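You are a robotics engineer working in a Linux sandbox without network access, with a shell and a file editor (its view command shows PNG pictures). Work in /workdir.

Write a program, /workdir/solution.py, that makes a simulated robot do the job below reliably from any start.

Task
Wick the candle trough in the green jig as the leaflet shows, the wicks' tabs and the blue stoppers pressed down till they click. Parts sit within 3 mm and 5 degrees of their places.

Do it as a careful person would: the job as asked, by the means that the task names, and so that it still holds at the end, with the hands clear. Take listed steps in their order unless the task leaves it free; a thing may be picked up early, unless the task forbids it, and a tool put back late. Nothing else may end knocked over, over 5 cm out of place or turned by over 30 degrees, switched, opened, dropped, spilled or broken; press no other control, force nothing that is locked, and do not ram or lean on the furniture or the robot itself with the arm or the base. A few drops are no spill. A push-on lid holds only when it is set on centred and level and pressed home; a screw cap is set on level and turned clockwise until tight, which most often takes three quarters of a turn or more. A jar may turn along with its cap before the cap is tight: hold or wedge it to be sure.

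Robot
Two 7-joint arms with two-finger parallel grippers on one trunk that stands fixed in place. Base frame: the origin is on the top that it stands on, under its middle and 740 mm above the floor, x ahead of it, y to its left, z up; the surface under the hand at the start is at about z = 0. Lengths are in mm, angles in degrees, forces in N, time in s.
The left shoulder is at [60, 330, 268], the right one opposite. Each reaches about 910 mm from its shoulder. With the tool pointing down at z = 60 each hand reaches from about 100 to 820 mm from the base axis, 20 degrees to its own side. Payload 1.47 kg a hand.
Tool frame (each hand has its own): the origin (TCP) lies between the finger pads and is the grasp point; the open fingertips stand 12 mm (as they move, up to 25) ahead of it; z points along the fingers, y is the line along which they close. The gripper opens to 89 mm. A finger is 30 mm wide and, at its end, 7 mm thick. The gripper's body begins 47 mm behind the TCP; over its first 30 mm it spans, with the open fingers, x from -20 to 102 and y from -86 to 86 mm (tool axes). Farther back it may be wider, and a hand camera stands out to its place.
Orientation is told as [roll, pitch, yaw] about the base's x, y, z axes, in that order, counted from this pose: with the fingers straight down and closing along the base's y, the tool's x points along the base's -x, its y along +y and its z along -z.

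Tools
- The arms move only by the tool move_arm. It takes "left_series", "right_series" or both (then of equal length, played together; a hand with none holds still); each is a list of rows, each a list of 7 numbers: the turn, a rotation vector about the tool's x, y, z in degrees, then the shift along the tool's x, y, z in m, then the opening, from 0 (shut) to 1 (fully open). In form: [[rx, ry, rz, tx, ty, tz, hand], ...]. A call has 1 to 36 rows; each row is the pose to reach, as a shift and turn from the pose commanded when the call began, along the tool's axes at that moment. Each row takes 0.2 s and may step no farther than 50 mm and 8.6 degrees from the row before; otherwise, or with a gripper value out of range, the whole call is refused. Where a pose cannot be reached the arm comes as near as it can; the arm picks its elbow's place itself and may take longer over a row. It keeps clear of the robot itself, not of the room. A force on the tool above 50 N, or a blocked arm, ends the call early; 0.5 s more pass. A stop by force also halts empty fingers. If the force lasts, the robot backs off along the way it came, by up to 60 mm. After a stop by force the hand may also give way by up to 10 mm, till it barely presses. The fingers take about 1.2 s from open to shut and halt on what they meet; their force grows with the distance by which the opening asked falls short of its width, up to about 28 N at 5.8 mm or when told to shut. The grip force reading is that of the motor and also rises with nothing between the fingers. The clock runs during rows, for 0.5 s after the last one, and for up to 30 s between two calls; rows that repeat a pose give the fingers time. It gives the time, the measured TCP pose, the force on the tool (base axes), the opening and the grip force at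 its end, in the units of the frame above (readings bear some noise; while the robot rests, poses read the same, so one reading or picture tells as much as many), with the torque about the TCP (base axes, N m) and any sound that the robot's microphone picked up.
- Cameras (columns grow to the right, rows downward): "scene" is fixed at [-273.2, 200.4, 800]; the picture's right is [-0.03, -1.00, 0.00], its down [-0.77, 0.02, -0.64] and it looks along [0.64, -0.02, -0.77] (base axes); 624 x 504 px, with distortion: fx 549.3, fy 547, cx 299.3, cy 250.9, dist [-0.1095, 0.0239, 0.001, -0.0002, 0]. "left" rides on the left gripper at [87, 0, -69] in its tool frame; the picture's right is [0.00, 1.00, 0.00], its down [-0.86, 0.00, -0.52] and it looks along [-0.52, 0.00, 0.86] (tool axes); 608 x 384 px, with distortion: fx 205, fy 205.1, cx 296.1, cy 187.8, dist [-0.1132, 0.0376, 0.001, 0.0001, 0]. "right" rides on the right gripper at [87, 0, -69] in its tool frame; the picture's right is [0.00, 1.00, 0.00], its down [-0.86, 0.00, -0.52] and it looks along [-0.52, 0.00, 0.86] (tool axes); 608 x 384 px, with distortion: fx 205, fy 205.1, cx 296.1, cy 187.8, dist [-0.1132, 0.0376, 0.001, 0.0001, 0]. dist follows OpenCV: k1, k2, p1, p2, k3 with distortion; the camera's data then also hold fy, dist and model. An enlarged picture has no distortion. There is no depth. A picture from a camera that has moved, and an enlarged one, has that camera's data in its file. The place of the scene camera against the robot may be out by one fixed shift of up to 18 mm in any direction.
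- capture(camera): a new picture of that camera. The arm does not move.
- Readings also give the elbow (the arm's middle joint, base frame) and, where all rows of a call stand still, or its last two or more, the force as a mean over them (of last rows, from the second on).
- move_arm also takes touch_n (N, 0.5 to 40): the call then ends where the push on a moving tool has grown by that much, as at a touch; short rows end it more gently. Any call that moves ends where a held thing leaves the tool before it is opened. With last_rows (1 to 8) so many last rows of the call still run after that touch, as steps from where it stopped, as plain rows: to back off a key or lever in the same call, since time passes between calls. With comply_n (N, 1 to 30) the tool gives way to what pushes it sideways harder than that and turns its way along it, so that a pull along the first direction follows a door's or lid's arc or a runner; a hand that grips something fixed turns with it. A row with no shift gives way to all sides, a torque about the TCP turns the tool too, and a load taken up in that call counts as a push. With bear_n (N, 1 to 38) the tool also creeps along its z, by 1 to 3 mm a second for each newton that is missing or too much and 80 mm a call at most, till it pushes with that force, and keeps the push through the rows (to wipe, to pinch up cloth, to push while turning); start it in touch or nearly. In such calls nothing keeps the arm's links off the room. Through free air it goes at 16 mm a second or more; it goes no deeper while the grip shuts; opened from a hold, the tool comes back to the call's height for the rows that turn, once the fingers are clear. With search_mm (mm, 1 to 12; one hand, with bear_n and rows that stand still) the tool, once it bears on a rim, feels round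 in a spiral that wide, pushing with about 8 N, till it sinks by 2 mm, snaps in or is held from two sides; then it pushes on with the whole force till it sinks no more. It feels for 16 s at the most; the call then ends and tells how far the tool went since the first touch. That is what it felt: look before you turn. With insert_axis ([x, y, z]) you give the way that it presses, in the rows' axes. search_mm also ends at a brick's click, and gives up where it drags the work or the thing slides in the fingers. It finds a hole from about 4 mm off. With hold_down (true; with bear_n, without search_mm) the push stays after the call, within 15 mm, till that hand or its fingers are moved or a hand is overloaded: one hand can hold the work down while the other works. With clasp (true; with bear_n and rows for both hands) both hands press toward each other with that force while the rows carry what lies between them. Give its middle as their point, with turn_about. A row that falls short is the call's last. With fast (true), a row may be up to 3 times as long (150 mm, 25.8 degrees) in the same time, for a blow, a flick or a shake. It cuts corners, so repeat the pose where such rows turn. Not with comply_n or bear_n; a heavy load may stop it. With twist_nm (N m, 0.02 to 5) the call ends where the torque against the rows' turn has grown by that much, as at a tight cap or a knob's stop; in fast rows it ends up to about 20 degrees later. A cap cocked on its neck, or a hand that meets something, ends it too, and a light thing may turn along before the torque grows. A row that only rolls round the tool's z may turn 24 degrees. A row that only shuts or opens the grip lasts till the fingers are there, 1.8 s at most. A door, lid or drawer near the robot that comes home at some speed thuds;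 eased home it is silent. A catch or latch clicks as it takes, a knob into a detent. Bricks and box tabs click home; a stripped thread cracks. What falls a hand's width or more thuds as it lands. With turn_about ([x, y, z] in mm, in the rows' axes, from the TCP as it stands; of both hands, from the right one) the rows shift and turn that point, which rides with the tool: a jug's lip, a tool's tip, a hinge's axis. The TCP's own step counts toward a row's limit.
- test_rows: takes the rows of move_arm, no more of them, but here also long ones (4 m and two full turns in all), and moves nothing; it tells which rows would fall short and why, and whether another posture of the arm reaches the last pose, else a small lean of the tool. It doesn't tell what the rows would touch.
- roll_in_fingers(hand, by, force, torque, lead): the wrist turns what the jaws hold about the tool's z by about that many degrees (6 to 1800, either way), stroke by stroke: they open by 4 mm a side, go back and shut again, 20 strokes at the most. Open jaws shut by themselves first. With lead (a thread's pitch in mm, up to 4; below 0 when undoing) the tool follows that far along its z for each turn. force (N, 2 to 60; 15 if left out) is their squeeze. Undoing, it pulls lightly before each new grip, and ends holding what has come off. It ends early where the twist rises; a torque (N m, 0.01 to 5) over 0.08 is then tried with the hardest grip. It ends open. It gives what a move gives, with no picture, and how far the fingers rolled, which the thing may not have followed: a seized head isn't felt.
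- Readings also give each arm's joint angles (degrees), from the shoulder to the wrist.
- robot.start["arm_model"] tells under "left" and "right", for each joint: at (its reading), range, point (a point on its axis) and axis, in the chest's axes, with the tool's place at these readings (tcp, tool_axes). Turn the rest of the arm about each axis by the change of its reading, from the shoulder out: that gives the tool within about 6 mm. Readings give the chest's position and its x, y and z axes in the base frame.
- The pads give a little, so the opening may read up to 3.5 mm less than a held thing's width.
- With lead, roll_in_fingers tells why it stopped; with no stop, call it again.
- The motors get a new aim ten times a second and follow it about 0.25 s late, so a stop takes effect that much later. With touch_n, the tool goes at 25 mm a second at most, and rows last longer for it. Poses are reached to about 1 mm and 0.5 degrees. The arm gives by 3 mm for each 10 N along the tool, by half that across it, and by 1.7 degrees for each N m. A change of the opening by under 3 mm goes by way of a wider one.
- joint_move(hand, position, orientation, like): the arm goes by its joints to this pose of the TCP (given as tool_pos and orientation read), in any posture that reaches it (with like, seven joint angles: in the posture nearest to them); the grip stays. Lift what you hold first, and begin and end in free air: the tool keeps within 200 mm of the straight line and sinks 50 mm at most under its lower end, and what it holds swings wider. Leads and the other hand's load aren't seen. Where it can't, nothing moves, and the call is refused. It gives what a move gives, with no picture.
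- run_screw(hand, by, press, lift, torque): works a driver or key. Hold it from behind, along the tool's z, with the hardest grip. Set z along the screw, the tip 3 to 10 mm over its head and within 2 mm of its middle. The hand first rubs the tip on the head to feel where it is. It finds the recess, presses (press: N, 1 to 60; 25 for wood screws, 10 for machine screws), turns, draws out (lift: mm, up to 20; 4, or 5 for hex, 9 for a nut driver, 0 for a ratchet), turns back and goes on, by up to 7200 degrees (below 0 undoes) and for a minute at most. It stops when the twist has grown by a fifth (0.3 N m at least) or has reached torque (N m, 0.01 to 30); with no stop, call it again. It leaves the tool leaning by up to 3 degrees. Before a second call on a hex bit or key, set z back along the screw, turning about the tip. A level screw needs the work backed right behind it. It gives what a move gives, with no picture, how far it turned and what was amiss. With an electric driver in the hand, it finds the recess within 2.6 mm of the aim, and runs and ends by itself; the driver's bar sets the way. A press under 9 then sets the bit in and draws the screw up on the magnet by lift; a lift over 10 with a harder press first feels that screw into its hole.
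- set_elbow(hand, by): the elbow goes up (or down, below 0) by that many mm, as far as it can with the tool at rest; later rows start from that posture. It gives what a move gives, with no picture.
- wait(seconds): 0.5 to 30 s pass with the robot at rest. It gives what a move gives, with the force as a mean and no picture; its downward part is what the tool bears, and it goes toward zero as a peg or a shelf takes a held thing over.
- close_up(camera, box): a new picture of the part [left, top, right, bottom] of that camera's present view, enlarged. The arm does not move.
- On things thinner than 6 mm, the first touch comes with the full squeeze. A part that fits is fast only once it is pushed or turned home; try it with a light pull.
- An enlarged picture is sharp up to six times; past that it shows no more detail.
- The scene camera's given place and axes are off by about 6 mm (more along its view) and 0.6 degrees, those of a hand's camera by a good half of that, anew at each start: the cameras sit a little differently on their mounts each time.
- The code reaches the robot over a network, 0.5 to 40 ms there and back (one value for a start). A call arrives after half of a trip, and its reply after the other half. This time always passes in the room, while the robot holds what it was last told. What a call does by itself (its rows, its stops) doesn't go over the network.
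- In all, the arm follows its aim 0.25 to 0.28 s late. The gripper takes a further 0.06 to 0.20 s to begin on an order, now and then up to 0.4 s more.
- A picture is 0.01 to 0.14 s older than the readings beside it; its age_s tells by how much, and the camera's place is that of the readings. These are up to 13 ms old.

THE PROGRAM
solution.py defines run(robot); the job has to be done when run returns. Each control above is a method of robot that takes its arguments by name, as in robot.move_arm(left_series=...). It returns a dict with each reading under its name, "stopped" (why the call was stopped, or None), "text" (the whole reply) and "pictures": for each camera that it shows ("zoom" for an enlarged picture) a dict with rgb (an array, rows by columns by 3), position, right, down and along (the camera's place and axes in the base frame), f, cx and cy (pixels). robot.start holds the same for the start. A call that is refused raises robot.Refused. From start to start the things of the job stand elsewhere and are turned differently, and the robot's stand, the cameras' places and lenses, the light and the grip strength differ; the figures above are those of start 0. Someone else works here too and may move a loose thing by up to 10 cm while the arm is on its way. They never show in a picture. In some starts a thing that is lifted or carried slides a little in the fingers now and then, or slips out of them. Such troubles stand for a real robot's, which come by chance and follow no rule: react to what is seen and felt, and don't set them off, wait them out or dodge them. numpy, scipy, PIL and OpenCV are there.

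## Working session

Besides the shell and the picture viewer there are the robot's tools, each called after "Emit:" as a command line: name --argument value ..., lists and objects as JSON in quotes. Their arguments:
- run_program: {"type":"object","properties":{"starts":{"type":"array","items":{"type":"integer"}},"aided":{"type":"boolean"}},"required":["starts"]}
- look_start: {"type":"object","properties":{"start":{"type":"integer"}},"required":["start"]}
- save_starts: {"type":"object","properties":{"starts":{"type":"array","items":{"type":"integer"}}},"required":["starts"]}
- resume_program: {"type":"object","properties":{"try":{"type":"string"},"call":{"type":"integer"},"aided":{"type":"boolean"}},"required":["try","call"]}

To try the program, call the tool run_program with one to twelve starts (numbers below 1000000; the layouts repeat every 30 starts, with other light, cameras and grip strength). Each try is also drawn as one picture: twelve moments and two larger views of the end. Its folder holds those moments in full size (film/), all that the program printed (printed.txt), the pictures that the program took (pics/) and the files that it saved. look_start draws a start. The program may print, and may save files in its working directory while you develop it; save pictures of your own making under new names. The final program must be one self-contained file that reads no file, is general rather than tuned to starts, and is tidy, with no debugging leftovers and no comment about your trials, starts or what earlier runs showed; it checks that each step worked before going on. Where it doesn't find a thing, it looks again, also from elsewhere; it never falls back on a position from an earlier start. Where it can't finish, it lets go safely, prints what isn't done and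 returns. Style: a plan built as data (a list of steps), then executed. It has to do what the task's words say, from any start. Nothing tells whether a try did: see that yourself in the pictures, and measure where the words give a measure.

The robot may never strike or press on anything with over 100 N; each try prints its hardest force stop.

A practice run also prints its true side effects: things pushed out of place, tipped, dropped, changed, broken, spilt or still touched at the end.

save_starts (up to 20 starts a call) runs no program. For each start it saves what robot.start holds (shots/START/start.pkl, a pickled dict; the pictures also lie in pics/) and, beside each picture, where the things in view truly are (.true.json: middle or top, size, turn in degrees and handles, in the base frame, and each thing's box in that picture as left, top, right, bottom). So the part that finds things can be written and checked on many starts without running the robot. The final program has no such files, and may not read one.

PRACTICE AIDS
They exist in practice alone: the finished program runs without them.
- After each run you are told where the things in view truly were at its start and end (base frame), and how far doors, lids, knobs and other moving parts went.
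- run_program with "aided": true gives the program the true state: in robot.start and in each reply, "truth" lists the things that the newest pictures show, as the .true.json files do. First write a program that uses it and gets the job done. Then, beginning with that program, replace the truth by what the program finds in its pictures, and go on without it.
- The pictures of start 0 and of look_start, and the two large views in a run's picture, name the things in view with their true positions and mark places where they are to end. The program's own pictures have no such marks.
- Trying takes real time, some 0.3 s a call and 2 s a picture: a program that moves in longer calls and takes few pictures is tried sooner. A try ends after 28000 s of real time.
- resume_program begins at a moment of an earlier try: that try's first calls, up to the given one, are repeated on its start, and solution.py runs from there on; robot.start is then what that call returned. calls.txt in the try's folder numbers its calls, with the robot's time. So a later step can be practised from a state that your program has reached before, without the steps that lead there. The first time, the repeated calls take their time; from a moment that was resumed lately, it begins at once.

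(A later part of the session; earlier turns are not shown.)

Emit:
run_program --starts '[120,121,92,97,103,107,108,102]' --aided true

```text
start 120: the program ran to its end; ended at 404 s after 292 calls; force stops 0; side effects: none; picture: runs/037_start120/film.png
truly, at the start (base frame, mm): candle trough middle [565.0, 360.0, 23.0], turned -95.0 degrees; centring bar middle [376.0, 417.0, 16.0], turned -140.0 degrees; trough wick middle [160.0, 1.0, 51.0], turned -109.0 degrees; wick stopper middle [147.0, 175.0, 18.0], turned -130.0 degrees; trough wick middle [146.0, -41.0, 51.0], turned -109.0 degrees; wick stopper middle [117.0, 142.0, 18.0], turned -130.0 degrees; trough wick middle [131.0, -84.0, 51.0], turned -109.0 degrees; wick stopper middle [87.0, 109.0, 18.0], turned -130.0 degrees; leaflet middle [429.0, -7.0, 133.0], turned -138.0 degrees; bar rest middle [368.0, 427.0, 6.0], turned -140.0 degrees; stopper holder middle [117.0, 142.0, 7.0], turned -132.0 degrees; wick holder middle [146.0, -41.0, 7.0], turned -109.0 degrees
truly, at the end (base frame, mm): candle trough middle [328.0, 203.0, 35.0], turned -135.0 degrees; centring bar middle [327.0, 203.0, 62.0], turned -135.0 degrees; trough wick middle [160.0, 1.0, 51.0], turned -109.0 degrees; wick stopper middle [147.0, 175.0, 18.0], turned -130.0 degrees; trough wick middle [146.0, -41.0, 51.0], turned -109.0 degrees; wick stopper middle [117.0, 142.0, 18.0], turned -130.0 degrees; trough wick middle [131.0, -84.0, 51.0], turned -109.0 degrees; wick stopper middle [87.0, 109.0, 18.0], turned -130.0 degrees; leaflet middle [429.0, -7.0, 133.0], turned -138.0 degrees; bar rest middle [369.0, 427.0, 6.0], turned -140.0 degrees; stopper holder middle [117.0, 142.0, 7.0], turned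 -132.0 degrees; wick holder middle [146.0, -41.0, 7.0], turned -109.0 degrees
DROPPED trough; trying again
found trough [561.89 358.66   1.94] y-102.6 l2.9
DROPPED trough; trying again
found trough [559.21 354.7    0.24] y86.0 l2.7
DROPPED bar; trying again
found bar [381.78 418.29  12.51] y-143.7 l0.6
DROPPED bar; trying again
found bar [362.14 410.27  12.66] y-129.6 l2.4
DROPPED bar; trying again
found bar [373.88 402.49   8.19] y78.4 l8.9
The trough is wicked.
real time 414

start 121: the program ran to its end; ended at 549 s after 361 calls; force stops 0; side effects: none; picture: runs/037_start121/film.png
truly, at the start (base frame, mm): candle trough middle [169.0, 25.0, 23.0], turned -29.0 degrees; centring bar middle [-12.0, -117.0, 16.0], turned -49.0 degrees; trough wick middle [542.0, -268.0, 51.0], turned -65.0 degrees; wick stopper middle [232.0, -387.0, 18.0], turned -7.0 degrees; trough wick middle [561.0, -309.0, 51.0], turned -65.0 degrees; wick stopper middle [276.0, -394.0, 18.0], turned -7.0 degrees; trough wick middle [580.0, -350.0, 51.0], turned -65.0 degrees; wick stopper middle [321.0, -401.0, 18.0], turned -7.0 degrees; leaflet middle [548.0, 20.0, 133.0], turned -48.0 degrees; stopper holder middle [276.0, -394.0, 7.0], turned -9.0 degrees
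truly, at the end (base frame, mm): candle trough middle [292.0, -167.0, 35.0], turned -45.0 degrees; centring bar middle [292.0, -167.0, 62.0], turned 135.0 degrees; trough wick middle [542.0, -268.0, 51.0], turned -65.0 degrees; wick stopper middle [232.0, -387.0, 18.0], turned -7.0 degrees; trough wick middle [561.0, -309.0, 51.0], turned -65.0 degrees; wick stopper middle [276.0, -394.0, 18.0], turned -7.0 degrees; trough wick middle [580.0, -350.0, 51.0], turned -65.0 degrees; wick stopper middle [321.0, -401.0, 18.0], turned -7.0 degrees; stopper holder middle [276.0, -394.0, 7.0], turned -9.0 degrees; leaflet middle [548.0, 20.0, 133.0], turned -48.0 degrees; bar rest middle [-22.0, -126.0, 6.0], turned -49.0 degrees; wick holder middle [561.0, -309.0, 7.0], turned -65.0 degrees
DROPPED trough; trying again
found trough [175.27  17.87   1.33] y151.7 l3.0
DROPPED trough; trying again
found trough [169.73  24.84   0.58] y156.1 l2.6
DROPPED bar; trying again
found bar [  -0.53 -113.17   12.58] y133.4 l4.7
DROPPED bar; trying again
found bar [ -23.37 -126.63   12.88] y-70.9 l1.7
DROPPED bar; trying again
found bar [ -45.38 -153.4     6.61] y89.6 l3.7
The trough is wicked.
real time 553

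start 92: the program ran to its end; ended at 695 s after 461 calls; force stops 0; side effects: none; picture: runs/037_start92/film.png
truly, at the start (base frame, mm): candle trough middle [576.0, 392.0, 23.0], turned -155.0 degrees; centring bar middle [434.0, 446.0, 16.0], turned -136.0 degrees; trough wick middle [268.0, 47.0, 51.0], turned -141.0 degrees; wick stopper middle [134.0, 235.0, 18.0], turned -107.0 degrees; trough wick middle [234.0, 19.0, 51.0], turned -141.0 degrees; wick stopper middle [119.0, 193.0, 18.0], turned -107.0 degrees; trough wick middle [199.0, -10.0, 51.0], turned -141.0 degrees; wick stopper middle [105.0, 150.0, 18.0], turned -107.0 degrees; leaflet middle [554.0, -8.0, 133.0], turned -145.0 degrees; bar rest middle [425.0, 455.0, 6.0], turned -136.0 degrees; wick holder middle [234.0, 19.0, 7.0], turned -141.0 degrees
truly, at the end (base frame, mm): candle trough middle [328.0, 203.0, 35.0], turned 45.0 degrees; centring bar middle [454.0, 491.0, 8.0], turned 118.0 degrees; trough wick middle [268.0, 47.0, 51.0], turned -141.0 degrees; trough wick middle [234.0, 19.0, 51.0], turned -141.0 degrees; wick stopper middle [119.0, 193.0, 18.0], turned -107.0 degrees; trough wick middle [199.0, -10.0, 51.0], turned -141.0 degrees; wick stopper middle [105.0, 150.0, 18.0], turned -107.0 degrees; bar rest middle [427.0, 446.0, 6.0], turned -136.0 degrees
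DROPPED trough; trying again
found trough [579.75 389.07   1.5 ] y-148.3 l0.2
DROPPED trough; trying again
found trough [575.63 390.47   1.34] y-143.1 l0.9
DROPPED bar; trying again
found bar [433.11 456.64   4.88] y2.9 l0.4
DROPPED bar; trying again
found bar [460.98 438.87   5.6 ] y177.5 l8.8
DROPPED bar; trying again
found bar [452.64 493.19   5.04] y117.7 l5.4
the fingers met something on the way to the bar; trying again
found bar [453.18 494.44   5.68] y117.8 l16.4
the fingers met something on the way to the bar; trying again
found bar [452.61 494.16   5.92] y-62.4 l17.2
the fingers met something on the way to the bar; trying again
found bar [452.91 494.26   6.4 ] y117.6 l19.1
the bar does not go in; trying again
found bar [454.94 492.02   6.88] y117.4 l25.3
no hand can take the bar and seat it; trying again
no hand can take the bar and seat it; trying again
no hand can take the bar and seat it; trying again
no hand can take the bar and seat it; trying again
no hand can take the bar and seat it; trying again
no hand can take the bar and seat it; trying again
no hand can take the bar and seat it; trying again
Stopped, as the bar could not be put in. Not done: bar
real time 700

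start 97: the program ran to its end; ended at 485 s after 329 calls; force stops 0; side effects: none; picture: runs/037_start97/film.png
truly, at the start (base frame, mm): candle trough middle [431.0, 208.0, 23.0], turned -134.0 degrees; centring bar middle [256.0, 272.0, 16.0], turned -144.0 degrees; trough wick middle [111.0, -140.0, 51.0], turned -171.0 degrees; wick stopper middle [-65.0, -82.0, 18.0], turned -135.0 degrees; trough wick middle [66.0, -148.0, 51.0], turned -171.0 degrees; wick stopper middle [-99.0, -113.0, 18.0], turned -135.0 degrees; trough wick middle [22.0, -155.0, 51.0], turned -171.0 degrees; wick stopper middle [-132.0, -143.0, 18.0], turned -135.0 degrees; leaflet middle [429.0, -55.0, 133.0], turned -133.0 degrees; bar rest middle [248.0, 282.0, 6.0], turned -144.0 degrees
truly, at the end (base frame, mm): candle trough middle [187.0, 62.0, 35.0], turned 45.0 degrees; centring bar middle [185.0, 62.0, 62.0], turned -135.0 degrees; trough wick middle [111.0, -140.0, 51.0], turned -171.0 degrees; wick stopper middle [-65.0, -82.0, 18.0], turned -135.0 degrees; trough wick middle [66.0, -148.0, 51.0], turned -171.0 degrees; wick stopper middle [-99.0, -113.0, 18.0], turned -135.0 degrees; trough wick middle [22.0, -155.0, 51.0], turned -171.0 degrees; wick stopper middle [-132.0, -143.0, 18.0], turned -135.0 degrees; leaflet middle [429.0, -55.0, 133.0], turned -133.0 degrees; bar rest middle [247.0, 278.0, 6.0], turned -151.0 degrees; wick holder middle [66.0, -148.0, 7.0], turned -171.0 degrees; stopper holder middle [-99.0, -113.0, 7.0], turned -137.0 degrees
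DROPPED trough; trying again
found trough [429.66 209.73   0.89] y-133.8 l2.0
DROPPED trough; trying again
found trough [418.61 222.16   0.9 ] y-131.7 l3.5
DROPPED bar; trying again
found bar [257.83 260.97   8.38] y-128.2 l3.8
DROPPED bar; trying again
found bar [242.89 273.82   4.95] y-112.9 l2.3
DROPPED bar; trying again
found bar [242.78 279.1    5.79] y-112.0 l5.9
The trough is wicked.
real time 490

start 103: the program ran to its end; ended at 1110 s after 611 calls; force stops 0; side effects: none; picture: runs/037_start103/film.png
truly, at the start (base frame, mm): candle trough middle [111.0, 80.0, 23.0], turned -61.0 degrees; centring bar middle [10.0, -139.0, 16.0], turned -41.0 degrees; trough wick middle [518.0, -329.0, 51.0], turned -53.0 degrees; wick stopper middle [415.0, -383.0, 18.0], turned -53.0 degrees; trough wick middle [544.0, -365.0, 51.0], turned -53.0 degrees; wick stopper middle [440.0, -420.0, 18.0], turned -53.0 degrees; trough wick middle [571.0, -401.0, 51.0], turned -53.0 degrees; wick stopper middle [466.0, -457.0, 18.0], turned -53.0 degrees; stopper holder middle [440.0, -420.0, 7.0], turned -55.0 degrees; leaflet middle [489.0, -36.0, 133.0], turned -32.0 degrees; wick holder middle [544.0, -365.0, 7.0], turned -53.0 degrees
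truly, at the end (base frame, mm): candle trough middle [292.0, -168.0, 35.0], turned -45.0 degrees; centring bar middle [26.0, -181.0, 8.0], turned 29.0 degrees; trough wick middle [518.0, -329.0, 51.0], turned -53.0 degrees; wick stopper middle [415.0, -383.0, 18.0], turned -53.0 degrees; trough wick middle [544.0, -365.0, 51.0], turned -53.0 degrees; wick stopper middle [440.0, -420.0, 18.0], turned -53.0 degrees; trough wick middle [571.0, -401.0, 51.0], turned -53.0 degrees; wick stopper middle [466.0, -457.0, 18.0], turned -53.0 degrees; bar rest middle [-3.0, -141.0, 6.0], turned -41.0 degrees
DROPPED trough; trying again
found trough [120.26  75.3    0.44] y-57.8 l1.3
DROPPED trough; trying again
found trough [123.63  67.98   1.15] y119.7 l6.9
DROPPED bar; trying again
found bar [   6.08 -141.31   12.65] y136.7 l2.0
DROPPED bar; trying again
found bar [   9.08 -139.59    5.81] y-146.0 l6.4
the fingers met something on the way to the bar; trying again
found bar [   8.15 -138.87    5.57] y34.0 l18.2
the fingers met something on the way to the bar; trying again
found bar [   8.75 -139.21    4.76] y33.8 l4.6
DROPPED bar; trying again
found bar [  25.04 -179.9     5.8 ] y29.8 l7.7
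the fingers met something on the way to the bar; trying again
found bar [  25.53 -181.41    6.24] y29.7 l10.5
the fingers met something on the way to the bar; trying again
found bar [  24.86 -180.62    4.93] y29.5 l3.4
the fingers met something on the way to the bar; trying again
found bar [  24.94 -180.13    5.64] y-150.3 l10.6
no free way for the arm; trying again
the fingers met something on the way to the bar; trying again
found bar [  25.68 -181.12    4.33] y29.6 l1.9
the fingers met something on the way to the bar; trying again
found bar [  26.03 -182.62    5.51] y-150.3 l20.3
the fingers met something on the way to the bar; trying again
found bar [  25.41 -181.15    4.56] y-150.3 l3.5
the fingers met something on the way to the bar; trying again
found bar [  26.03 -181.73    5.52] y-150.3 l7.9
the fingers met something on the way to the bar; trying again
Stopped, as the bar could not be put in. Not done: bar
real time 1351

start 107: the program ran to its end; ended at 488 s after 333 calls; force stops 0; side effects: none; picture: runs/037_start107/film.png
truly, at the start (base frame, mm): candle trough middle [338.0, 321.0, 23.0], turned -79.0 degrees; centring bar middle [185.0, 419.0, 16.0], turned -93.0 degrees; trough wick middle [214.0, -141.0, 51.0], turned -55.0 degrees; wick stopper middle [37.0, -110.0, 18.0], turned -72.0 degrees; trough wick middle [240.0, -177.0, 51.0], turned -55.0 degrees; wick stopper middle [49.0, -153.0, 18.0], turned -72.0 degrees; trough wick middle [266.0, -214.0, 51.0], turned -55.0 degrees; wick stopper middle [62.0, -196.0, 18.0], turned -72.0 degrees; leaflet middle [516.0, 49.0, 133.0], turned -86.0 degrees; wick holder middle [240.0, -177.0, 7.0], turned -55.0 degrees
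truly, at the end (base frame, mm): candle trough middle [187.0, 76.0, 35.0], turned 90.0 degrees; centring bar middle [188.0, 76.0, 62.0], turned 90.0 degrees; trough wick middle [214.0, -141.0, 51.0], turned -55.0 degrees; wick stopper middle [37.0, -110.0, 18.0], turned -72.0 degrees; trough wick middle [240.0, -177.0, 51.0], turned -55.0 degrees; wick stopper middle [49.0, -153.0, 18.0], turned -72.0 degrees; trough wick middle [266.0, -214.0, 51.0], turned -55.0 degrees; wick stopper middle [62.0, -196.0, 18.0], turned -72.0 degrees; wick holder middle [240.0, -177.0, 7.0], turned -55.0 degrees; stopper holder middle [49.0, -153.0, 7.0], turned -74.0 degrees; leaflet middle [516.0, 49.0, 133.0], turned -86.0 degrees; bar rest middle [171.0, 418.0, 6.0], turned -93.0 degrees
DROPPED trough; trying again
found trough [340.29 318.91  -1.46] y-86.4 l4.2
DROPPED trough; trying again
the right hand did not get where it was sent (out of reach); trying again
found trough [341.8  308.35   0.28] y-82.1 l0.6
DROPPED bar; trying again
found bar [188.69 416.18  12.76] y-96.5 l2.5
DROPPED bar; trying again
found bar [201.56 417.34   5.66] y36.8 l11.3
DROPPED bar; trying again
found bar [240.43 421.86   3.27] y-161.6 l2.2
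The trough is wicked.
real time 489

start 108: the program ran to its end; ended at 452 s after 317 calls; force stops 0; side effects: none; picture: runs/037_start108/film.png
truly, at the start (base frame, mm): candle trough middle [256.0, 507.0, 23.0], turned -77.0 degrees; centring bar middle [83.0, 509.0, 16.0], turned -63.0 degrees; trough wick middle [214.0, -97.0, 51.0], turned -84.0 degrees; wick stopper middle [114.0, 38.0, 18.0], turned -88.0 degrees; trough wick middle [219.0, -141.0, 51.0], turned -84.0 degrees; wick stopper middle [114.0, -7.0, 18.0], turned -88.0 degrees; trough wick middle [223.0, -186.0, 51.0], turned -84.0 degrees; leaflet middle [466.0, 100.0, 133.0], turned -73.0 degrees; wick holder middle [219.0, -141.0, 7.0], turned -84.0 degrees
truly, at the end (base frame, mm): candle trough middle [188.0, 176.0, 35.0], turned 90.0 degrees; centring bar middle [188.0, 174.0, 62.0], turned -90.0 degrees; trough wick middle [214.0, -97.0, 51.0], turned -84.0 degrees; wick stopper middle [114.0, 38.0, 18.0], turned -88.0 degrees; trough wick middle [219.0, -141.0, 51.0], turned -84.0 degrees; wick stopper middle [114.0, -7.0, 18.0], turned -88.0 degrees; trough wick middle [223.0, -186.0, 51.0], turned -84.0 degrees; wick stopper middle [113.0, -52.0, 18.0], turned -88.0 degrees; stopper holder middle [114.0, -7.0, 7.0], turned -91.0 degrees; leaflet middle [466.0, 100.0, 133.0], turned -73.0 degrees; wick holder middle [219.0, -141.0, 7.0], turned -84.0 degrees; bar rest middle [65.0, 513.0, 6.0], turned -63.0 degrees
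DROPPED trough; trying again
found trough [247.69 514.63   0.22] y97.5 l2.6
DROPPED trough; trying again
found trough [239.01 517.55   0.75] y-92.4 l2.4
DROPPED bar; trying again
found bar [ 83.49 511.33  12.35] y134.6 l1.9
DROPPED bar; trying again
found bar [ 87.54 538.21   3.89] y-138.0 l1.8
DROPPED bar; trying again
found bar [ 97.14 543.08   4.57] y-138.1 l8.0
the bar left the fingers; trying again
found bar [ 33.87 617.56   1.59] y-151.2 l3.4
The trough is wicked.
real time 462

start 102: the program ran to its end; ended at 102 s after 69 calls; force stops 0; side effects: none; picture: runs/037_start102/film.png
truly, at the start (base frame, mm): candle trough middle [539.0, 353.0, 23.0], turned -132.0 degrees; centring bar middle [456.0, 510.0, 16.0], turned -143.0 degrees; trough wick middle [255.0, -95.0, 51.0], turned -164.0 degrees; wick stopper middle [68.0, 162.0, 18.0], turned -164.0 degrees; trough wick middle [212.0, -107.0, 51.0], turned -164.0 degrees; wick stopper middle [25.0, 151.0, 18.0], turned -164.0 degrees; trough wick middle [168.0, -120.0, 51.0], turned -164.0 degrees; wick stopper middle [-19.0, 140.0, 18.0], turned -164.0 degrees; leaflet middle [564.0, 102.0, 133.0], turned -128.0 degrees; wick holder middle [212.0, -107.0, 7.0], turned -164.0 degrees; bar rest middle [449.0, 520.0, 6.0], turned -143.0 degrees
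truly, at the end (base frame, mm): candle trough middle [607.0, 371.0, 23.0], turned -131.0 degrees; centring bar middle [456.0, 510.0, 16.0], turned -143.0 degrees; trough wick middle [255.0, -95.0, 51.0], turned -164.0 degrees; wick stopper middle [68.0, 162.0, 18.0], turned -164.0 degrees; trough wick middle [212.0, -107.0, 51.0], turned -164.0 degrees; wick stopper middle [25.0, 151.0, 18.0], turned -164.0 degrees; trough wick middle [168.0, -120.0, 51.0], turned -164.0 degrees; wick stopper middle [-19.0, 140.0, 18.0], turned -164.0 degrees; leaflet middle [564.0, 102.0, 133.0], turned -128.0 degrees; bar rest middle [449.0, 520.0, 6.0], turned -143.0 degrees
the trough is not where it was; trying again
found trough [608.48 370.32  -1.6 ] y-130.7 l0.5
no hand can take the trough and seat it; trying again
no hand can take the trough and seat it; trying again
no hand can take the trough and seat it; trying again
no hand can take the trough and seat it; trying again
no hand can take the trough and seat it; trying again
no hand can take the trough and seat it; trying again
no hand can take the trough and seat it; trying again
no hand can take the trough and seat it; trying again
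no hand can take the trough and seat it; trying again
no hand can take the trough and seat it; trying again
no hand can take the trough and seat it; trying again
no hand can take the trough and seat it; trying again
no hand can take the trough and seat it; trying again
Stopped, as the trough could not be put in. Not done: trough, bar
real time 134
```

```bash
cd /workdir && ls && wc -l parts/*.py && cat build.sh && cat parts/p8_take.py
```

```text
build.sh
dev
mont.py
parts
pics
runs
shots
solution.py
start0
v
   93 parts/p1_geometry.py
   99 parts/p2_views.py
   90 parts/p3_search.py
  164 parts/p4_fit.py
  211 parts/p5_chain.py
  173 parts/p6_hand.py
  220 parts/p7_cell.py
  187 parts/p8_take.py
  145 parts/p9_recover.py
  281 parts/pa_seat.py
 1663 total
#!/bin/bash
cd /workdir
if [ "$1" = final ]; then cat parts/p*.py > solution.py; else cat parts/p*.py dev/debug.py $1 > solution.py; fi
python -c "import ast;ast.parse(open('/workdir/solution.py').read())"; wc -l solution.py


# ---------------------------------------------------------------- taking a part

TILTS = (0, -15, 15, -30, 30)
LIFT = 115.0  # a part is taken from this far above
CLEAR = 128.0  # the height of a part's foot at which it passes over the wicks
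STEADY = (2, 0.7, 0.15, 0.2, 0.3, 0.2)  # how well a held part's pose is known: along the pads, across them, up
UNSTEADY = (1, 0.7, 1, 0.5, 2, 0.5)  # the same for one that had fallen over
SLIDING = (0.6, 0.7, 6, 0.3, 3, 0.3)  # and how it may sink and swing between the pads


def standing_holds(thing):
    """Costs and tool poses, in its own frame, for a part that stands; a tilted finger takes it nearer to its corner."""
    kind = thing.kind
    for tilt, along in itertools.product(TILTS, (0, -35, 35, -70, 70) if thing.name == "bar" else (0,)):
        side = 1 if tilt >= 0 else -1
        corner = flat(along + side * 15 * (1 - abs(tilt) / 45) ** 1.5, 0, max(kind.floor, 2 - thing.place[2, 3]))
        hold = corner @ pose(turn=(0, tilt, 0)) @ FINGERS_DOWN @ flat(side * 15, 0, -fingertip(kind.width))
        yield 3 * abs(along), hold


def fallen_holds(thing, solids):
    """The same for a part that has fallen over: the pads' lower corners go as far past its axis as there is room."""
    kind, span = thing.kind, thing.kind.opening / 2 + 7
    swept = box(np.linspace(-15, 15, 13), np.linspace(-span, span, 17), (0.5, -8, -25, -50)).reshape(-1, 4, 3)
    leans = [(0, side) for side in (0, -0.5, 0.5, -1, 1)]
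    leans += [(side * tilt, side) for tilt in (15, 30, 45, 55) for side in (-1, 1)]
    turns = range(0, 360, 15) if thing.name == "stopper" else (90, 270)
    for along, turn, (tilt, side) in itertools.product(kind.pinches, turns, leans):
        heading = yaw_of(thing.place @ flat(yaw=90)) + turn
        point = flat(*moved(thing.place, (0, 0, along)), heading) @ pose(turn=(0, tilt, 0)) @ FINGERS_DOWN
        for margin, room in ((6, 1), (4.5, 0.6), (3.5, 0.6), (2.5, 0.4), (1.3, -1)):
            tips = point @ flat(side * (15 - margin), 0, margin)
            if (distance(solids, moved(tips, swept)) > (room, 1, 1, 1)).all():
                cost = 100 / margin + 5 * abs(side) + 20 * (turn % 180 != 90) + 30 * abs(np.sin(np.radians(2 * turn)))
                yield cost, inv(thing.place) @ tips @ flat(z=-fingertip(kind.width))
                break


def spun(place, turns):
    return [place @ flat(yaw=yaw) for yaw in np.linspace(0, 360, turns, endpoint=False)]


def track(tool, height):
    """Three poses on the way straight down to a tool pose."""
    return [raised(tool, height), raised(tool, height / 2), tool]


def set_tracks(places, in_hand):
    return [track(place @ inv(in_hand), CLEAR - place[2, 3]) for place in places]


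def pick_tracks(cell, hand, thing, hold):
    """The tool's tracks down to a part, and an added cost for those from which the camera would not see it."""
    places = spun(thing.place, thing.kind.turns if abs(thing.place[2, 2]) > 0.95 else 1)
    tracks = [track(place @ hold, LIFT) for place in places]
    return tracks, np.where(cell.in_sight(hand, [poses[0] for poses in tracks], thing.place[:3, 3] + 8 * UP), 0, 60)


def choose(cell, thing, holds, places, barred):
    """The hand and the hold that suit both taking a part and bringing it to one of the places, with the postures."""
    kind, options, least, best = thing.kind, [], np.inf, None
    for (cost, hold), hand in itertools.product(holds, cell.hands):
        tilts = tilt_of(np.array([thing.place, places[0]]) @ hold)
        key = hand.side, *np.round(np.r_[hold[2, :3] * 10, hold[2, 3] / 8])
        cost += barred[key] + barred[hand] + 0.4 * tilts.sum() + tilts @ tilts / 100
        if tilts.max() < 63 and abs((places[0] @ hold)[2, 1]) < 0.1:
            options.append((cost + 12 * (hand is not cell.active) + 12 * (not hand.eye.calibrated), key, hand, hold))
    for cost, key, hand, hold in sorted(options, key=lambda option: option[0]):
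        space, postures = cell.space(hand, alone=True), []
        for (tracks, extra), opening in ((pick_tracks(cell, hand, thing, hold), kind.opening),
                                         ((set_tracks(places, inv(hold)), 0), kind.release)):
            if cost < least:
                costs, joints = hand.chain.postures(np.array(tracks), hand_balls(opening), space, None)
                cost += (costs + extra).min()
                postures += list(joints[(costs + extra).argmin()])
        if cost < least:
            least, best = cost, (key, hand, hold, postures)
    return best


def measure(cell, thing, views, reach):
    """Updates the place of a part on the bench, and of its holder, from views; false if it is not there."""
    holder = thing.holder
    if holder and thing.name == "wick":
        place, match = fit(SHAPES["pockets"], holder.place, views, reach=reach, hiding=cell.hiding("wick"))
        place = place @ inv(holder.place) @ thing.place
        if len(views) > 1:  # from a single side, a wick may not stand out against its holder
            match = min(match, fit(thing.shape[1:], place, views, (1, 1, 0, 1, 1, 0), 2.5)[1])
    else:
        play = ROUND if thing.name in ("wick", "stopper") else FLAT
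        place, match = fit(thing.shape, thing.place, views, play, reach, pivot=flat(*thing.place[:3, 3]))
    enough = 0.25 if thing.name == "wick" and thing.state == "loose" and not holder else 0.45
    if match < enough or apart(place, thing.place) > (2.5 if thing.state == "fallen" else 1.5 * reach):
        return False
    if holder:
        cell.shift(holder, place @ inv(thing.place) @ holder.place)
    if thing.state != "fallen":
        thing.place = place
    return True


def confirm(cell, hand, thing, reach):
    """Looks whether a part still is within reach (mm) of where it was."""
    shown = [thing, thing.holder] if thing.holder and thing.name == "wick" else [thing]
    view = hand.look(np.vstack([each.surroundings(reach + 4) for each in shown]))
    if not measure(cell, thing, [view], reach):
        thing.state = "lost"
        raise Trouble(f"the {thing.name} is not where it was")


def pick(cell, hand, thing, hold):
    """Takes a part and lifts it; one that stands is kept in sight all the way down."""
    kind, fallen = thing.kind, thing.state == "fallen"
    hand.grip(kind.opening)
    tracks, extra = pick_tracks(cell, hand, thing, hold)
    thing.place = tracks[hand.reach(tracks, extra)][-1] @ inv(hold)
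    confirm(cell, hand, thing, 4 if fallen else 16)
    hand.glide(raised(thing.place @ hold, 24 if fallen else kind.height - kind.floor + 12))
    if not fallen:
        confirm(cell, hand, thing, 4)
    if hand.glide(raised(thing.place @ hold, -1.8 * fallen), 2 if fallen else 25, touch=4):
        if apart(hand.tool, thing.place @ hold) > 3:
            thing.state = "lost"
            raise Trouble(f"the fingers met something on the way to the {thing.name}")
        hand.glide(hand.tool)
    if not fallen:
        confirm(cell, hand, thing, 3)
    hand.grip(0)
    if not 0.8 * kind.width - 1 < hand.width < (1.4 if fallen else 1.1) * kind.width + 1:
        thing.state = "lost"
        raise Trouble(f"the fingers did not close on the {thing.name}")
    thing.in_hand, thing.play = inv(hand.tool) @ thing.place, UNSTEADY if fallen else STEADY
    thing.in_hand[1, 3] = 0
    hand.load, thing.state, thing.home, thing.holder, thing.step = thing, "held", thing.place, None, None
    lift(hand)


def lift(hand):
    """Lifts the part just taken; one that reaches under the robot's own parts is drawn out sideways first."""
    balls, start, space = hand.balls(), hand.aim, hand.cell.space(hand)
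    ways = np.vstack([ring(radius, 0)[::4] for radius in (0, 30, 60, 90)])
    points = moved(start, balls[:, :3]) + (ways[:, None] + np.arange(35, 120, 10)[:, None] * UP)[:, :, None]
    large, small = ((distance(each, points) - balls[:, 3]).min((1, 2)) for each in (STAND + space.large, space.small))
    if large[0] < -2:
        start = flat(*ways[np.argmax(np.minimum(np.minimum(large, small), 8) - 0.03 * norm(ways, axis=1))]) @ start
        hand.glide(raised(start, 35))
    hand.glide(raised(start, 100))
    if hand.load.kind.turns == 2:  # a long part that hangs askew must not be carried over the jig
        check_hold(hand)


def check_hold(hand):
    """Looks how the part lies in the fingers now; returns the picture."""
    thing = hand.load
    thing.place = hand.tool @ thing.in_hand
    view = hand.look(np.vstack([thing.surroundings(8), thing.place[:3, 3] - 30 * UP]))
    expected = hand.tool @ thing.in_hand
    pads = flat(*moved(hand.tool, (0, 0, 18)), yaw_of(hand.tool))
    place, match = fit(thing.shape, expected, [view], thing.play, 3, pivot=pads)
    if match < 0.75 or abs((inv(pads) @ (place - expected))[0, 3]) > 1.1:
        slid, better = fit(thing.shape, expected, [view], SLIDING, 10, pivot=pads)
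        place, match = (slid, better) if better > match - 0.05 else (place, match)
    if match < 0.4:
        raise Trouble(f"the {thing.name} has shifted in the fingers")
    thing.place, thing.in_hand = place, inv(hand.tool) @ place
    return view


def let_go(hand, state):
    thing, hand.load = hand.load, None
    thing.place, thing.state = hand.tool @ thing.in_hand, state
    hand.grip(thing.kind.release)


def put_down(hand, places):
    """Sets the held part down at the best of some places; unless it stands there, it will have to be looked for."""
    thing = hand.load
    tracks = set_tracks([raised(place, 8) for place in places], thing.in_hand)
    index = hand.reach(tracks, balls=hand_balls(thing.kind.release))
    hover, _, goal = tracks[index]
    if not hand.glide(goal, touch=4):
        hand.glide(raised(goal, -24), 1, touch=3)
    let_go(hand, "loose" if lean_of(places[index]) < 7 else "lost")
    thing.place = places[index]
    hand.rise(hover[2, 3])
```

```bash
cd /workdir && cat parts/p1_geometry.py parts/p7_cell.py
```

```text
"""Wick the candle trough: trough into the jig, three wicks, centring bar, three stoppers.

Lengths are in mm and angles in degrees. A pose is a 4 x 4 matrix in the base frame.
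"""
import itertools
import re
from collections import Counter, namedtuple

import cv2
import numpy as np
from scipy.sparse.csgraph import dijkstra
from scipy.spatial.distance import cdist
from scipy.spatial.transform import Rotation

# ---------------------------------------------------------------- geometry

UP = np.array([0.0, 0.0, 1.0])
FINGERS_DOWN = np.diag([-1.0, 1.0, -1.0, 1.0])
inv = np.linalg.inv
norm = np.linalg.norm


class Trouble(Exception):
    """A step did not go as planned; it may be worth another try."""


class Slipped(Trouble):
    """The held thing has left the fingers."""


class Hopeless(Exception):
    """The job can't be finished."""


def pose(shift=(0, 0, 0), turn=(0, 0, 0)):
    """The pose with this shift and this rotation vector."""
    matrix = np.eye(4)
    matrix[:3, :3] = Rotation.from_rotvec(turn, degrees=True).as_matrix()
    matrix[:3, 3] = shift
    return matrix


def flat(x=0.0, y=0.0, z=0.0, yaw=0.0):
    return pose((x, y, z), (0, 0, yaw))


def raised(matrix, by):
    return flat(z=by) @ matrix


def moved(matrix, points):
    return np.asarray(points, float) @ matrix[:3, :3].T + matrix[:3, 3]


def turn_of(matrix):
    return Rotation.from_matrix(matrix[..., :3, :3]).as_rotvec(degrees=True)


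def yaw_of(matrix):
    return np.degrees(np.arctan2(matrix[1, 0], matrix[0, 0]))


def lean_of(matrix):
    return np.degrees(np.arccos(np.clip(matrix[..., 2, 2], -1, 1)))


def tilt_of(tool):
    """How far the fingers are from pointing straight down."""
    return 180 - lean_of(tool)


def pointing(point, axis):
    """The pose at a point whose z is along an axis and whose y is level."""
    yaw, lean = np.degrees([np.arctan2(axis[1], axis[0]), np.arccos(axis[2] / norm(axis))])
    return flat(*point, yaw) @ pose(turn=(0, lean, 0))


def apart(a, b):
    return norm(a[:3, 3] - b[:3, 3])


def ramp(value, low, high):
    return np.clip((value - low) / (high - low), 0, 1)


def box(xs, ys, zs):
    """The corners of a box."""
    return np.array(list(itertools.product(xs, ys, zs)), float)


def ring(radius, z, x=0.0):
    angle = np.linspace(0, 2 * np.pi, 48, endpoint=False)
    return np.column_stack([x + radius * np.cos(angle), radius * np.sin(angle), np.full(48, z)])


# ---------------------------------------------------------------- the things and where they are

# width: between the fingers; opening: to take it; release: to let it go; floor: height of the fingertips over its foot;
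# turns: in how many steps it may be turned; pinches: where on its axis it may be taken when it has fallen over;
# balls: x, y, z, radius that fill it.
Kind = namedtuple("Kind", "width height opening release floor turns pinches balls")
KINDS = {
    "trough": Kind(56, 46, 84, 70, 14, 2, (), [(x, 0, 23, 34) for x in (-66, -33, 0, 33, 66)]),
    "wick": Kind(2.5, WICK_LENGTH, 24, 16, 66, 12, (35, 50, 65, 80), [(0, 0, 4, 10), (0, 0, 30, 4), (0, 0, 55, 4)]),
    "bar": Kind(22, 8, 46, 30, -4, 2, (), [(x, 0, 4, 12) for x in np.linspace(-105, 105, 13)]),
    "stopper": Kind(15, 13, 27, 24, 2, 12, (5,), [(0, 0, 4, 10)]),
}


class Thing:
    """state is "loose", "fallen", "held", "lost" or "seated"; home is where it was last taken from."""

    def __init__(self, name, place, holder=None):
        self.name, self.place, self.home, self.holder = name, place, place, holder
        self.kind, self.shape = KINDS.get(name), SHAPES[name]
        self.state, self.mishaps = "loose", 0
        self.in_hand = self.play = self.step = None

    def bodies(self):
        return bodies(self.name, self.place)

    def solids(self):
        parts = self.shape[0][1] + self.shape[0][2]
        return [solid(self.place @ pose((part.min(0) + part.max(0)) / 2), np.ptp(part, axis=0) / 2) for part in parts]

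    def surroundings(self, margin):
        """The corners of a box round it."""
        points = np.vstack(self.shape[0][1] + self.shape[0][2])
        return moved(self.place, box(*zip(points.min(0) - (margin, margin, 0), points.max(0) + (margin, margin, 0))))


class Cell:
    """The robot's hands and what is known of the bench."""

    def __init__(self, robot):
        self.robot, self.things, self.walls, self.sounds, self.knocks = robot, [], [], [], 0
        self.hands = [Hand(self, side) for side in ("left", "right")]
        self.active, self.bench, self.half, self.bare = self.hands[0], None, None, None

    def all(self, name, *states):
        return [thing for thing in self.things if thing.name == name and (not states or thing.state in states)]

    def one(self, name):
        return self.all(name)[0]

    def other(self, hand):
        return self.hands[hand is self.hands[0]]

    def shift(self, thing, place):
        """Notes a thing's new place; what stands in it goes along."""
        place = max((place, place @ flat(yaw=180)), key=lambda each: each[:3, 0] @ thing.place[:3, 0])
        for each in self.things:
            if each.holder is thing:
                each.place = place @ inv(thing.place) @ each.place
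        thing.place = place

    def space(self, hand, alone=False):
        """The obstacles for a hand; if alone, the other arm is taken to have stepped aside as far as it can."""
        face, other = self.one("leaflet").place @ pose((0, -96, 0), (61, 0, 0)), self.other(hand)
        large = [*self.walls, solid(face @ flat(0, 152, -85), (215, 152, 85), 10)]
        if alone:
            large.append(solid(pose(other.chain.foot), (0, 0, 400), 75))
        else:
            centres, radii = other.chain.balls(other.joints, hand_balls(other.width))
            large += [solid(pose(centre), (0, 0, 0), radius + 12) for centre, radius in zip(centres[0], radii)
                      if radius > 15]
        return Space(large, self.solids())

    def solids(self, but=None):
        """The bench, then the low things that rest on it."""
        things = [thing for thing in self.things if thing.state not in ("held", "lost") and thing.name != "leaflet"]
        return [BENCH] + [part for thing in things if thing is not but for part in thing.solids()]

    def hiding(self, *names):
        """The parts of those things that may hide another."""
        return [part for name in names for thing in self.all(name, "loose", "seated") for part in thing.bodies()]

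    def sweep(self, shift, turn):
        """Shifts and turns both hands about their wrists; returns a picture from each."""
        wrist = flat(z=-246)
        steps = [wrist @ pose(k * np.array(shift), k * np.array(turn)) @ inv(wrist) for k in np.arange(1, 13) / 12]
        rows = [row(step, FULL_OPENING) for step in steps]
        self.hands[0].call(self.robot.move_arm, left_series=rows, right_series=rows)
        views = [hand.look() for hand in self.hands]
        for hand in self.hands:
            hand.aim = hand.tool
        return views

    def survey(self):
        """Raises both hands, tips their cameras towards the robot, rolls them if need be, and finds all roughly."""
        views = self.sweep((0, 0, -60), (0, 0, 0))
        for turn in ((0, 45, 0), (0, 0, 45), (0, 0, -90)):
            views += self.sweep((0, 0, 0), turn)
            for hand in self.hands:
                hand.eye.tune([view for view in views if view.eye is hand.eye])
            if self.map_bench(Survey(views)):
                break
        else:
            raise Hopeless("the bench and the leaflet on it can't be made out")
        survey = Survey(views, self.hiding("leaflet"))
        self.bare = (survey.votes("wood", 0) > 0.6 * survey.votes(None, 0) + 0.1) & self.bench_top(0)
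        for name in ("jig", "trough", "bar"):
            place = survey.find(PATTERNS[name], self.bench_top(20))[0][1]
            self.things.append(Thing(name, raised(place, 12 if name == "bar" else 0)))
        places = [place for _, place in survey.find(PATTERNS["holder"], self.bench_top(20), 2)]
        blue = survey.votes("blue", 22)
        places.sort(key=lambda place: blue[within(place, (65, 20))].sum())
        for name, height, place in zip(("wick", "stopper"), (6, 14), places):
            holder = Thing(name + " holder", place)
            self.things += [holder] + [Thing(name, place @ flat(x, 0, height), holder) for x in SLOTS]

    def map_bench(self, survey):
        """Finds the bench top, the leaflet and the walls at the bench's sides; false if the leaflet isn't seen."""
        self.bench, self.half = survey.bench()
        place = survey.find(PATTERNS["leaflet"], self.bench_top(70), turns=360)[0][1]
        place, match = fit(SHAPES["leaflet"], place, survey.views, (10, 10, 0, 0, 0, 3), 14)
        if match < 0.22:
            return False
        self.things.append(Thing("leaflet", place))
        wall, seen = survey.votes("wall", 0), survey.votes(None, 0)
        for turn, (ahead, across) in zip((0, 90, 180, 270), (self.half, self.half[::-1]) * 2):
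            edge = self.bench @ flat(yaw=turn) @ flat(ahead)
            strip = within(edge @ flat(110), (80, across))
            if wall[strip].sum() >= 0.55 * seen[strip].sum():
                self.walls.append(solid(edge @ flat(500), (500, 3000, 3000)))
        return True

    def bench_top(self, margin):
        return within(self.bench, self.half - margin)

    def open_spots(self, near):
        """A few places on bare wood: well away from walls and things, ahead of the robot and not far from a point."""
        space = self.space(self.active, True)
        free = cv2.distanceTransform(self.bare.astype("u1"), cv2.DIST_L2, 3)[::5, ::5] * CELL
        points = np.dstack([GRID[::5, ::5], np.zeros(free.shape)])
        free = np.minimum(free, distance(space.small[1:], points))
        score = 4 * np.minimum(free, 70) + np.minimum(distance(space.large + STAND, points + 100 * UP), 200)
        score += np.minimum(points[..., 0], 220) - 0.3 * norm(points - near, axis=2)
        score[free < 25] = -np.inf
        spots = []
        while len(spots) < 4 and np.isfinite(score.max()):
            spots.append(points[np.unravel_index(score.argmax(), score.shape)])
            score[norm(points - spots[-1], axis=2) < 120] = -np.inf
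        return spots

    def use(self, hand, postures=()):
        """Makes a hand the working one: the other arm steps aside for the bench and for these postures."""
        self.active = hand
        self.park(self.other(hand), postures)
        if not hand.eye.calibrated and self.one("jig").state != "lost":
            self.calibrate(hand)

    def park(self, hand, postures):
        """Draws an arm up and away from the work and from where the other arm is going, unless it is well away."""
        chain, balls = hand.chain, hand.balls()
        choices = chain.random.uniform((-165, -60, -20, 35, 0, 40, 0), (165, 20, 20, 140, 0, 110, 0), (800, 7))
        choices = np.vstack([hand.joints, choices + hand.joints * np.eye(7)[6]])
        centres, radii = chain.balls(choices, balls)
        centres, radii = centres[:, radii > 20], radii[radii > 20]

        def crowding(points, sizes, wanted):
            gaps = (cdist(centres.reshape(-1, 3), points) - sizes).min(1).reshape(len(choices), -1) - radii
            return (np.maximum(0, 1 - gaps / wanted) ** 2).sum(1)

        work = [thing.place[:3, 3] + z * UP for thing in self.things for z in (150, 300, 450)
                if thing.name == "jig" or thing.kind and thing.state != "seated"]
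        cost = 20 * crowding(work, 0, 300)
        if len(postures):
            theirs, sizes = self.other(hand).chain.balls(np.array(postures), balls)
            cost += 150 * crowding(theirs[:, sizes > 20].reshape(-1, 3), np.tile(sizes[sizes > 20], len(theirs)), 130)
        free = chain.clearance(choices, balls, self.space(hand))
        cost += 3 * np.maximum(0, 50 - free) + 0.15 * norm((centres - chain.foot)[..., :2], axis=2).max(1)
        cost += 0.1 * abs(choices - hand.joints).sum(1) + 0.05 * centres[..., 2].max(1)
        cost[1:] += np.where(free[1:] > 15, 25, np.inf)
        for index in np.argsort(cost)[:8]:
            try:
                return hand.travel(choices[index]) if index else None
            except Trouble:
                continue

    def in_sight(self, hand, tools, point):
        """Whether the hand's camera, at these tool poses, would see a point past the mast and the leaflet."""
        cameras = (np.array(tools) @ hand.mount)[:, None, :3, 3]
        rays = point + np.linspace(0.15, 1, 20)[:, None] * (cameras - point)
        return distance(STAND + self.space(hand, True).large, rays).min(1) > 6

    def visit(self, hand, point, away, yaws, tilts):
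        """Brings the camera to where it sees a point from that far away, clear of the fingers; false if it can't."""
        seen = hand.mount[:3, 3] + away * np.array([-0.26, 0, 0.966])
        tools = [flat(*point, yaw) @ pose(turn=(0, tilt, 0)) @ FINGERS_DOWN @ pose(-seen)
                 for yaw in yaws for tilt in tilts]
        tracks = [[tool] for tool, free in zip(tools, self.in_sight(hand, tools, point)) if free]
        try:
            return bool(tracks) and hand.reach(tracks) >= 0
        except Trouble:
            return False

    def calibrate(self, hand):
        """Views the jig from all round, which tells both where it is and how the camera sits."""
        jig, views = self.one("jig"), []
        hand.grip(FULL_OPENING)
        for count, yaw in enumerate(yaw_of(hand.aim @ FINGERS_DOWN) + np.arange(0, 360, 60)):
            away, tilts = (280, (15, 25)) if count % 2 else (205, (0, -10))
            point, near = jig.place[:3, 3] + 20 * UP, yaw + np.array([0, -20, 20])
            if self.visit(hand, point, away, near, tilts) or self.visit(hand, point, away + 60, near, (0, 20, 40)):
                views.append(hand.look(jig.surroundings(10)))
        hiding = self.hiding("trough", "bar", "leaflet")
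        place, match = fit(jig.shape, jig.place, views, reach=16, hiding=hiding, calibrate=True) if views else (0, 0)
        if len(views) < 3 or match < 0.5:
            hand.eye.fix = np.eye(4)
            jig.state = "loose" if self.other(hand).eye.calibrated else "lost"
            raise Trouble(f"the {hand.side} camera can't make out the jig")
        jig.place, hand.eye.calibrated = place, True
```

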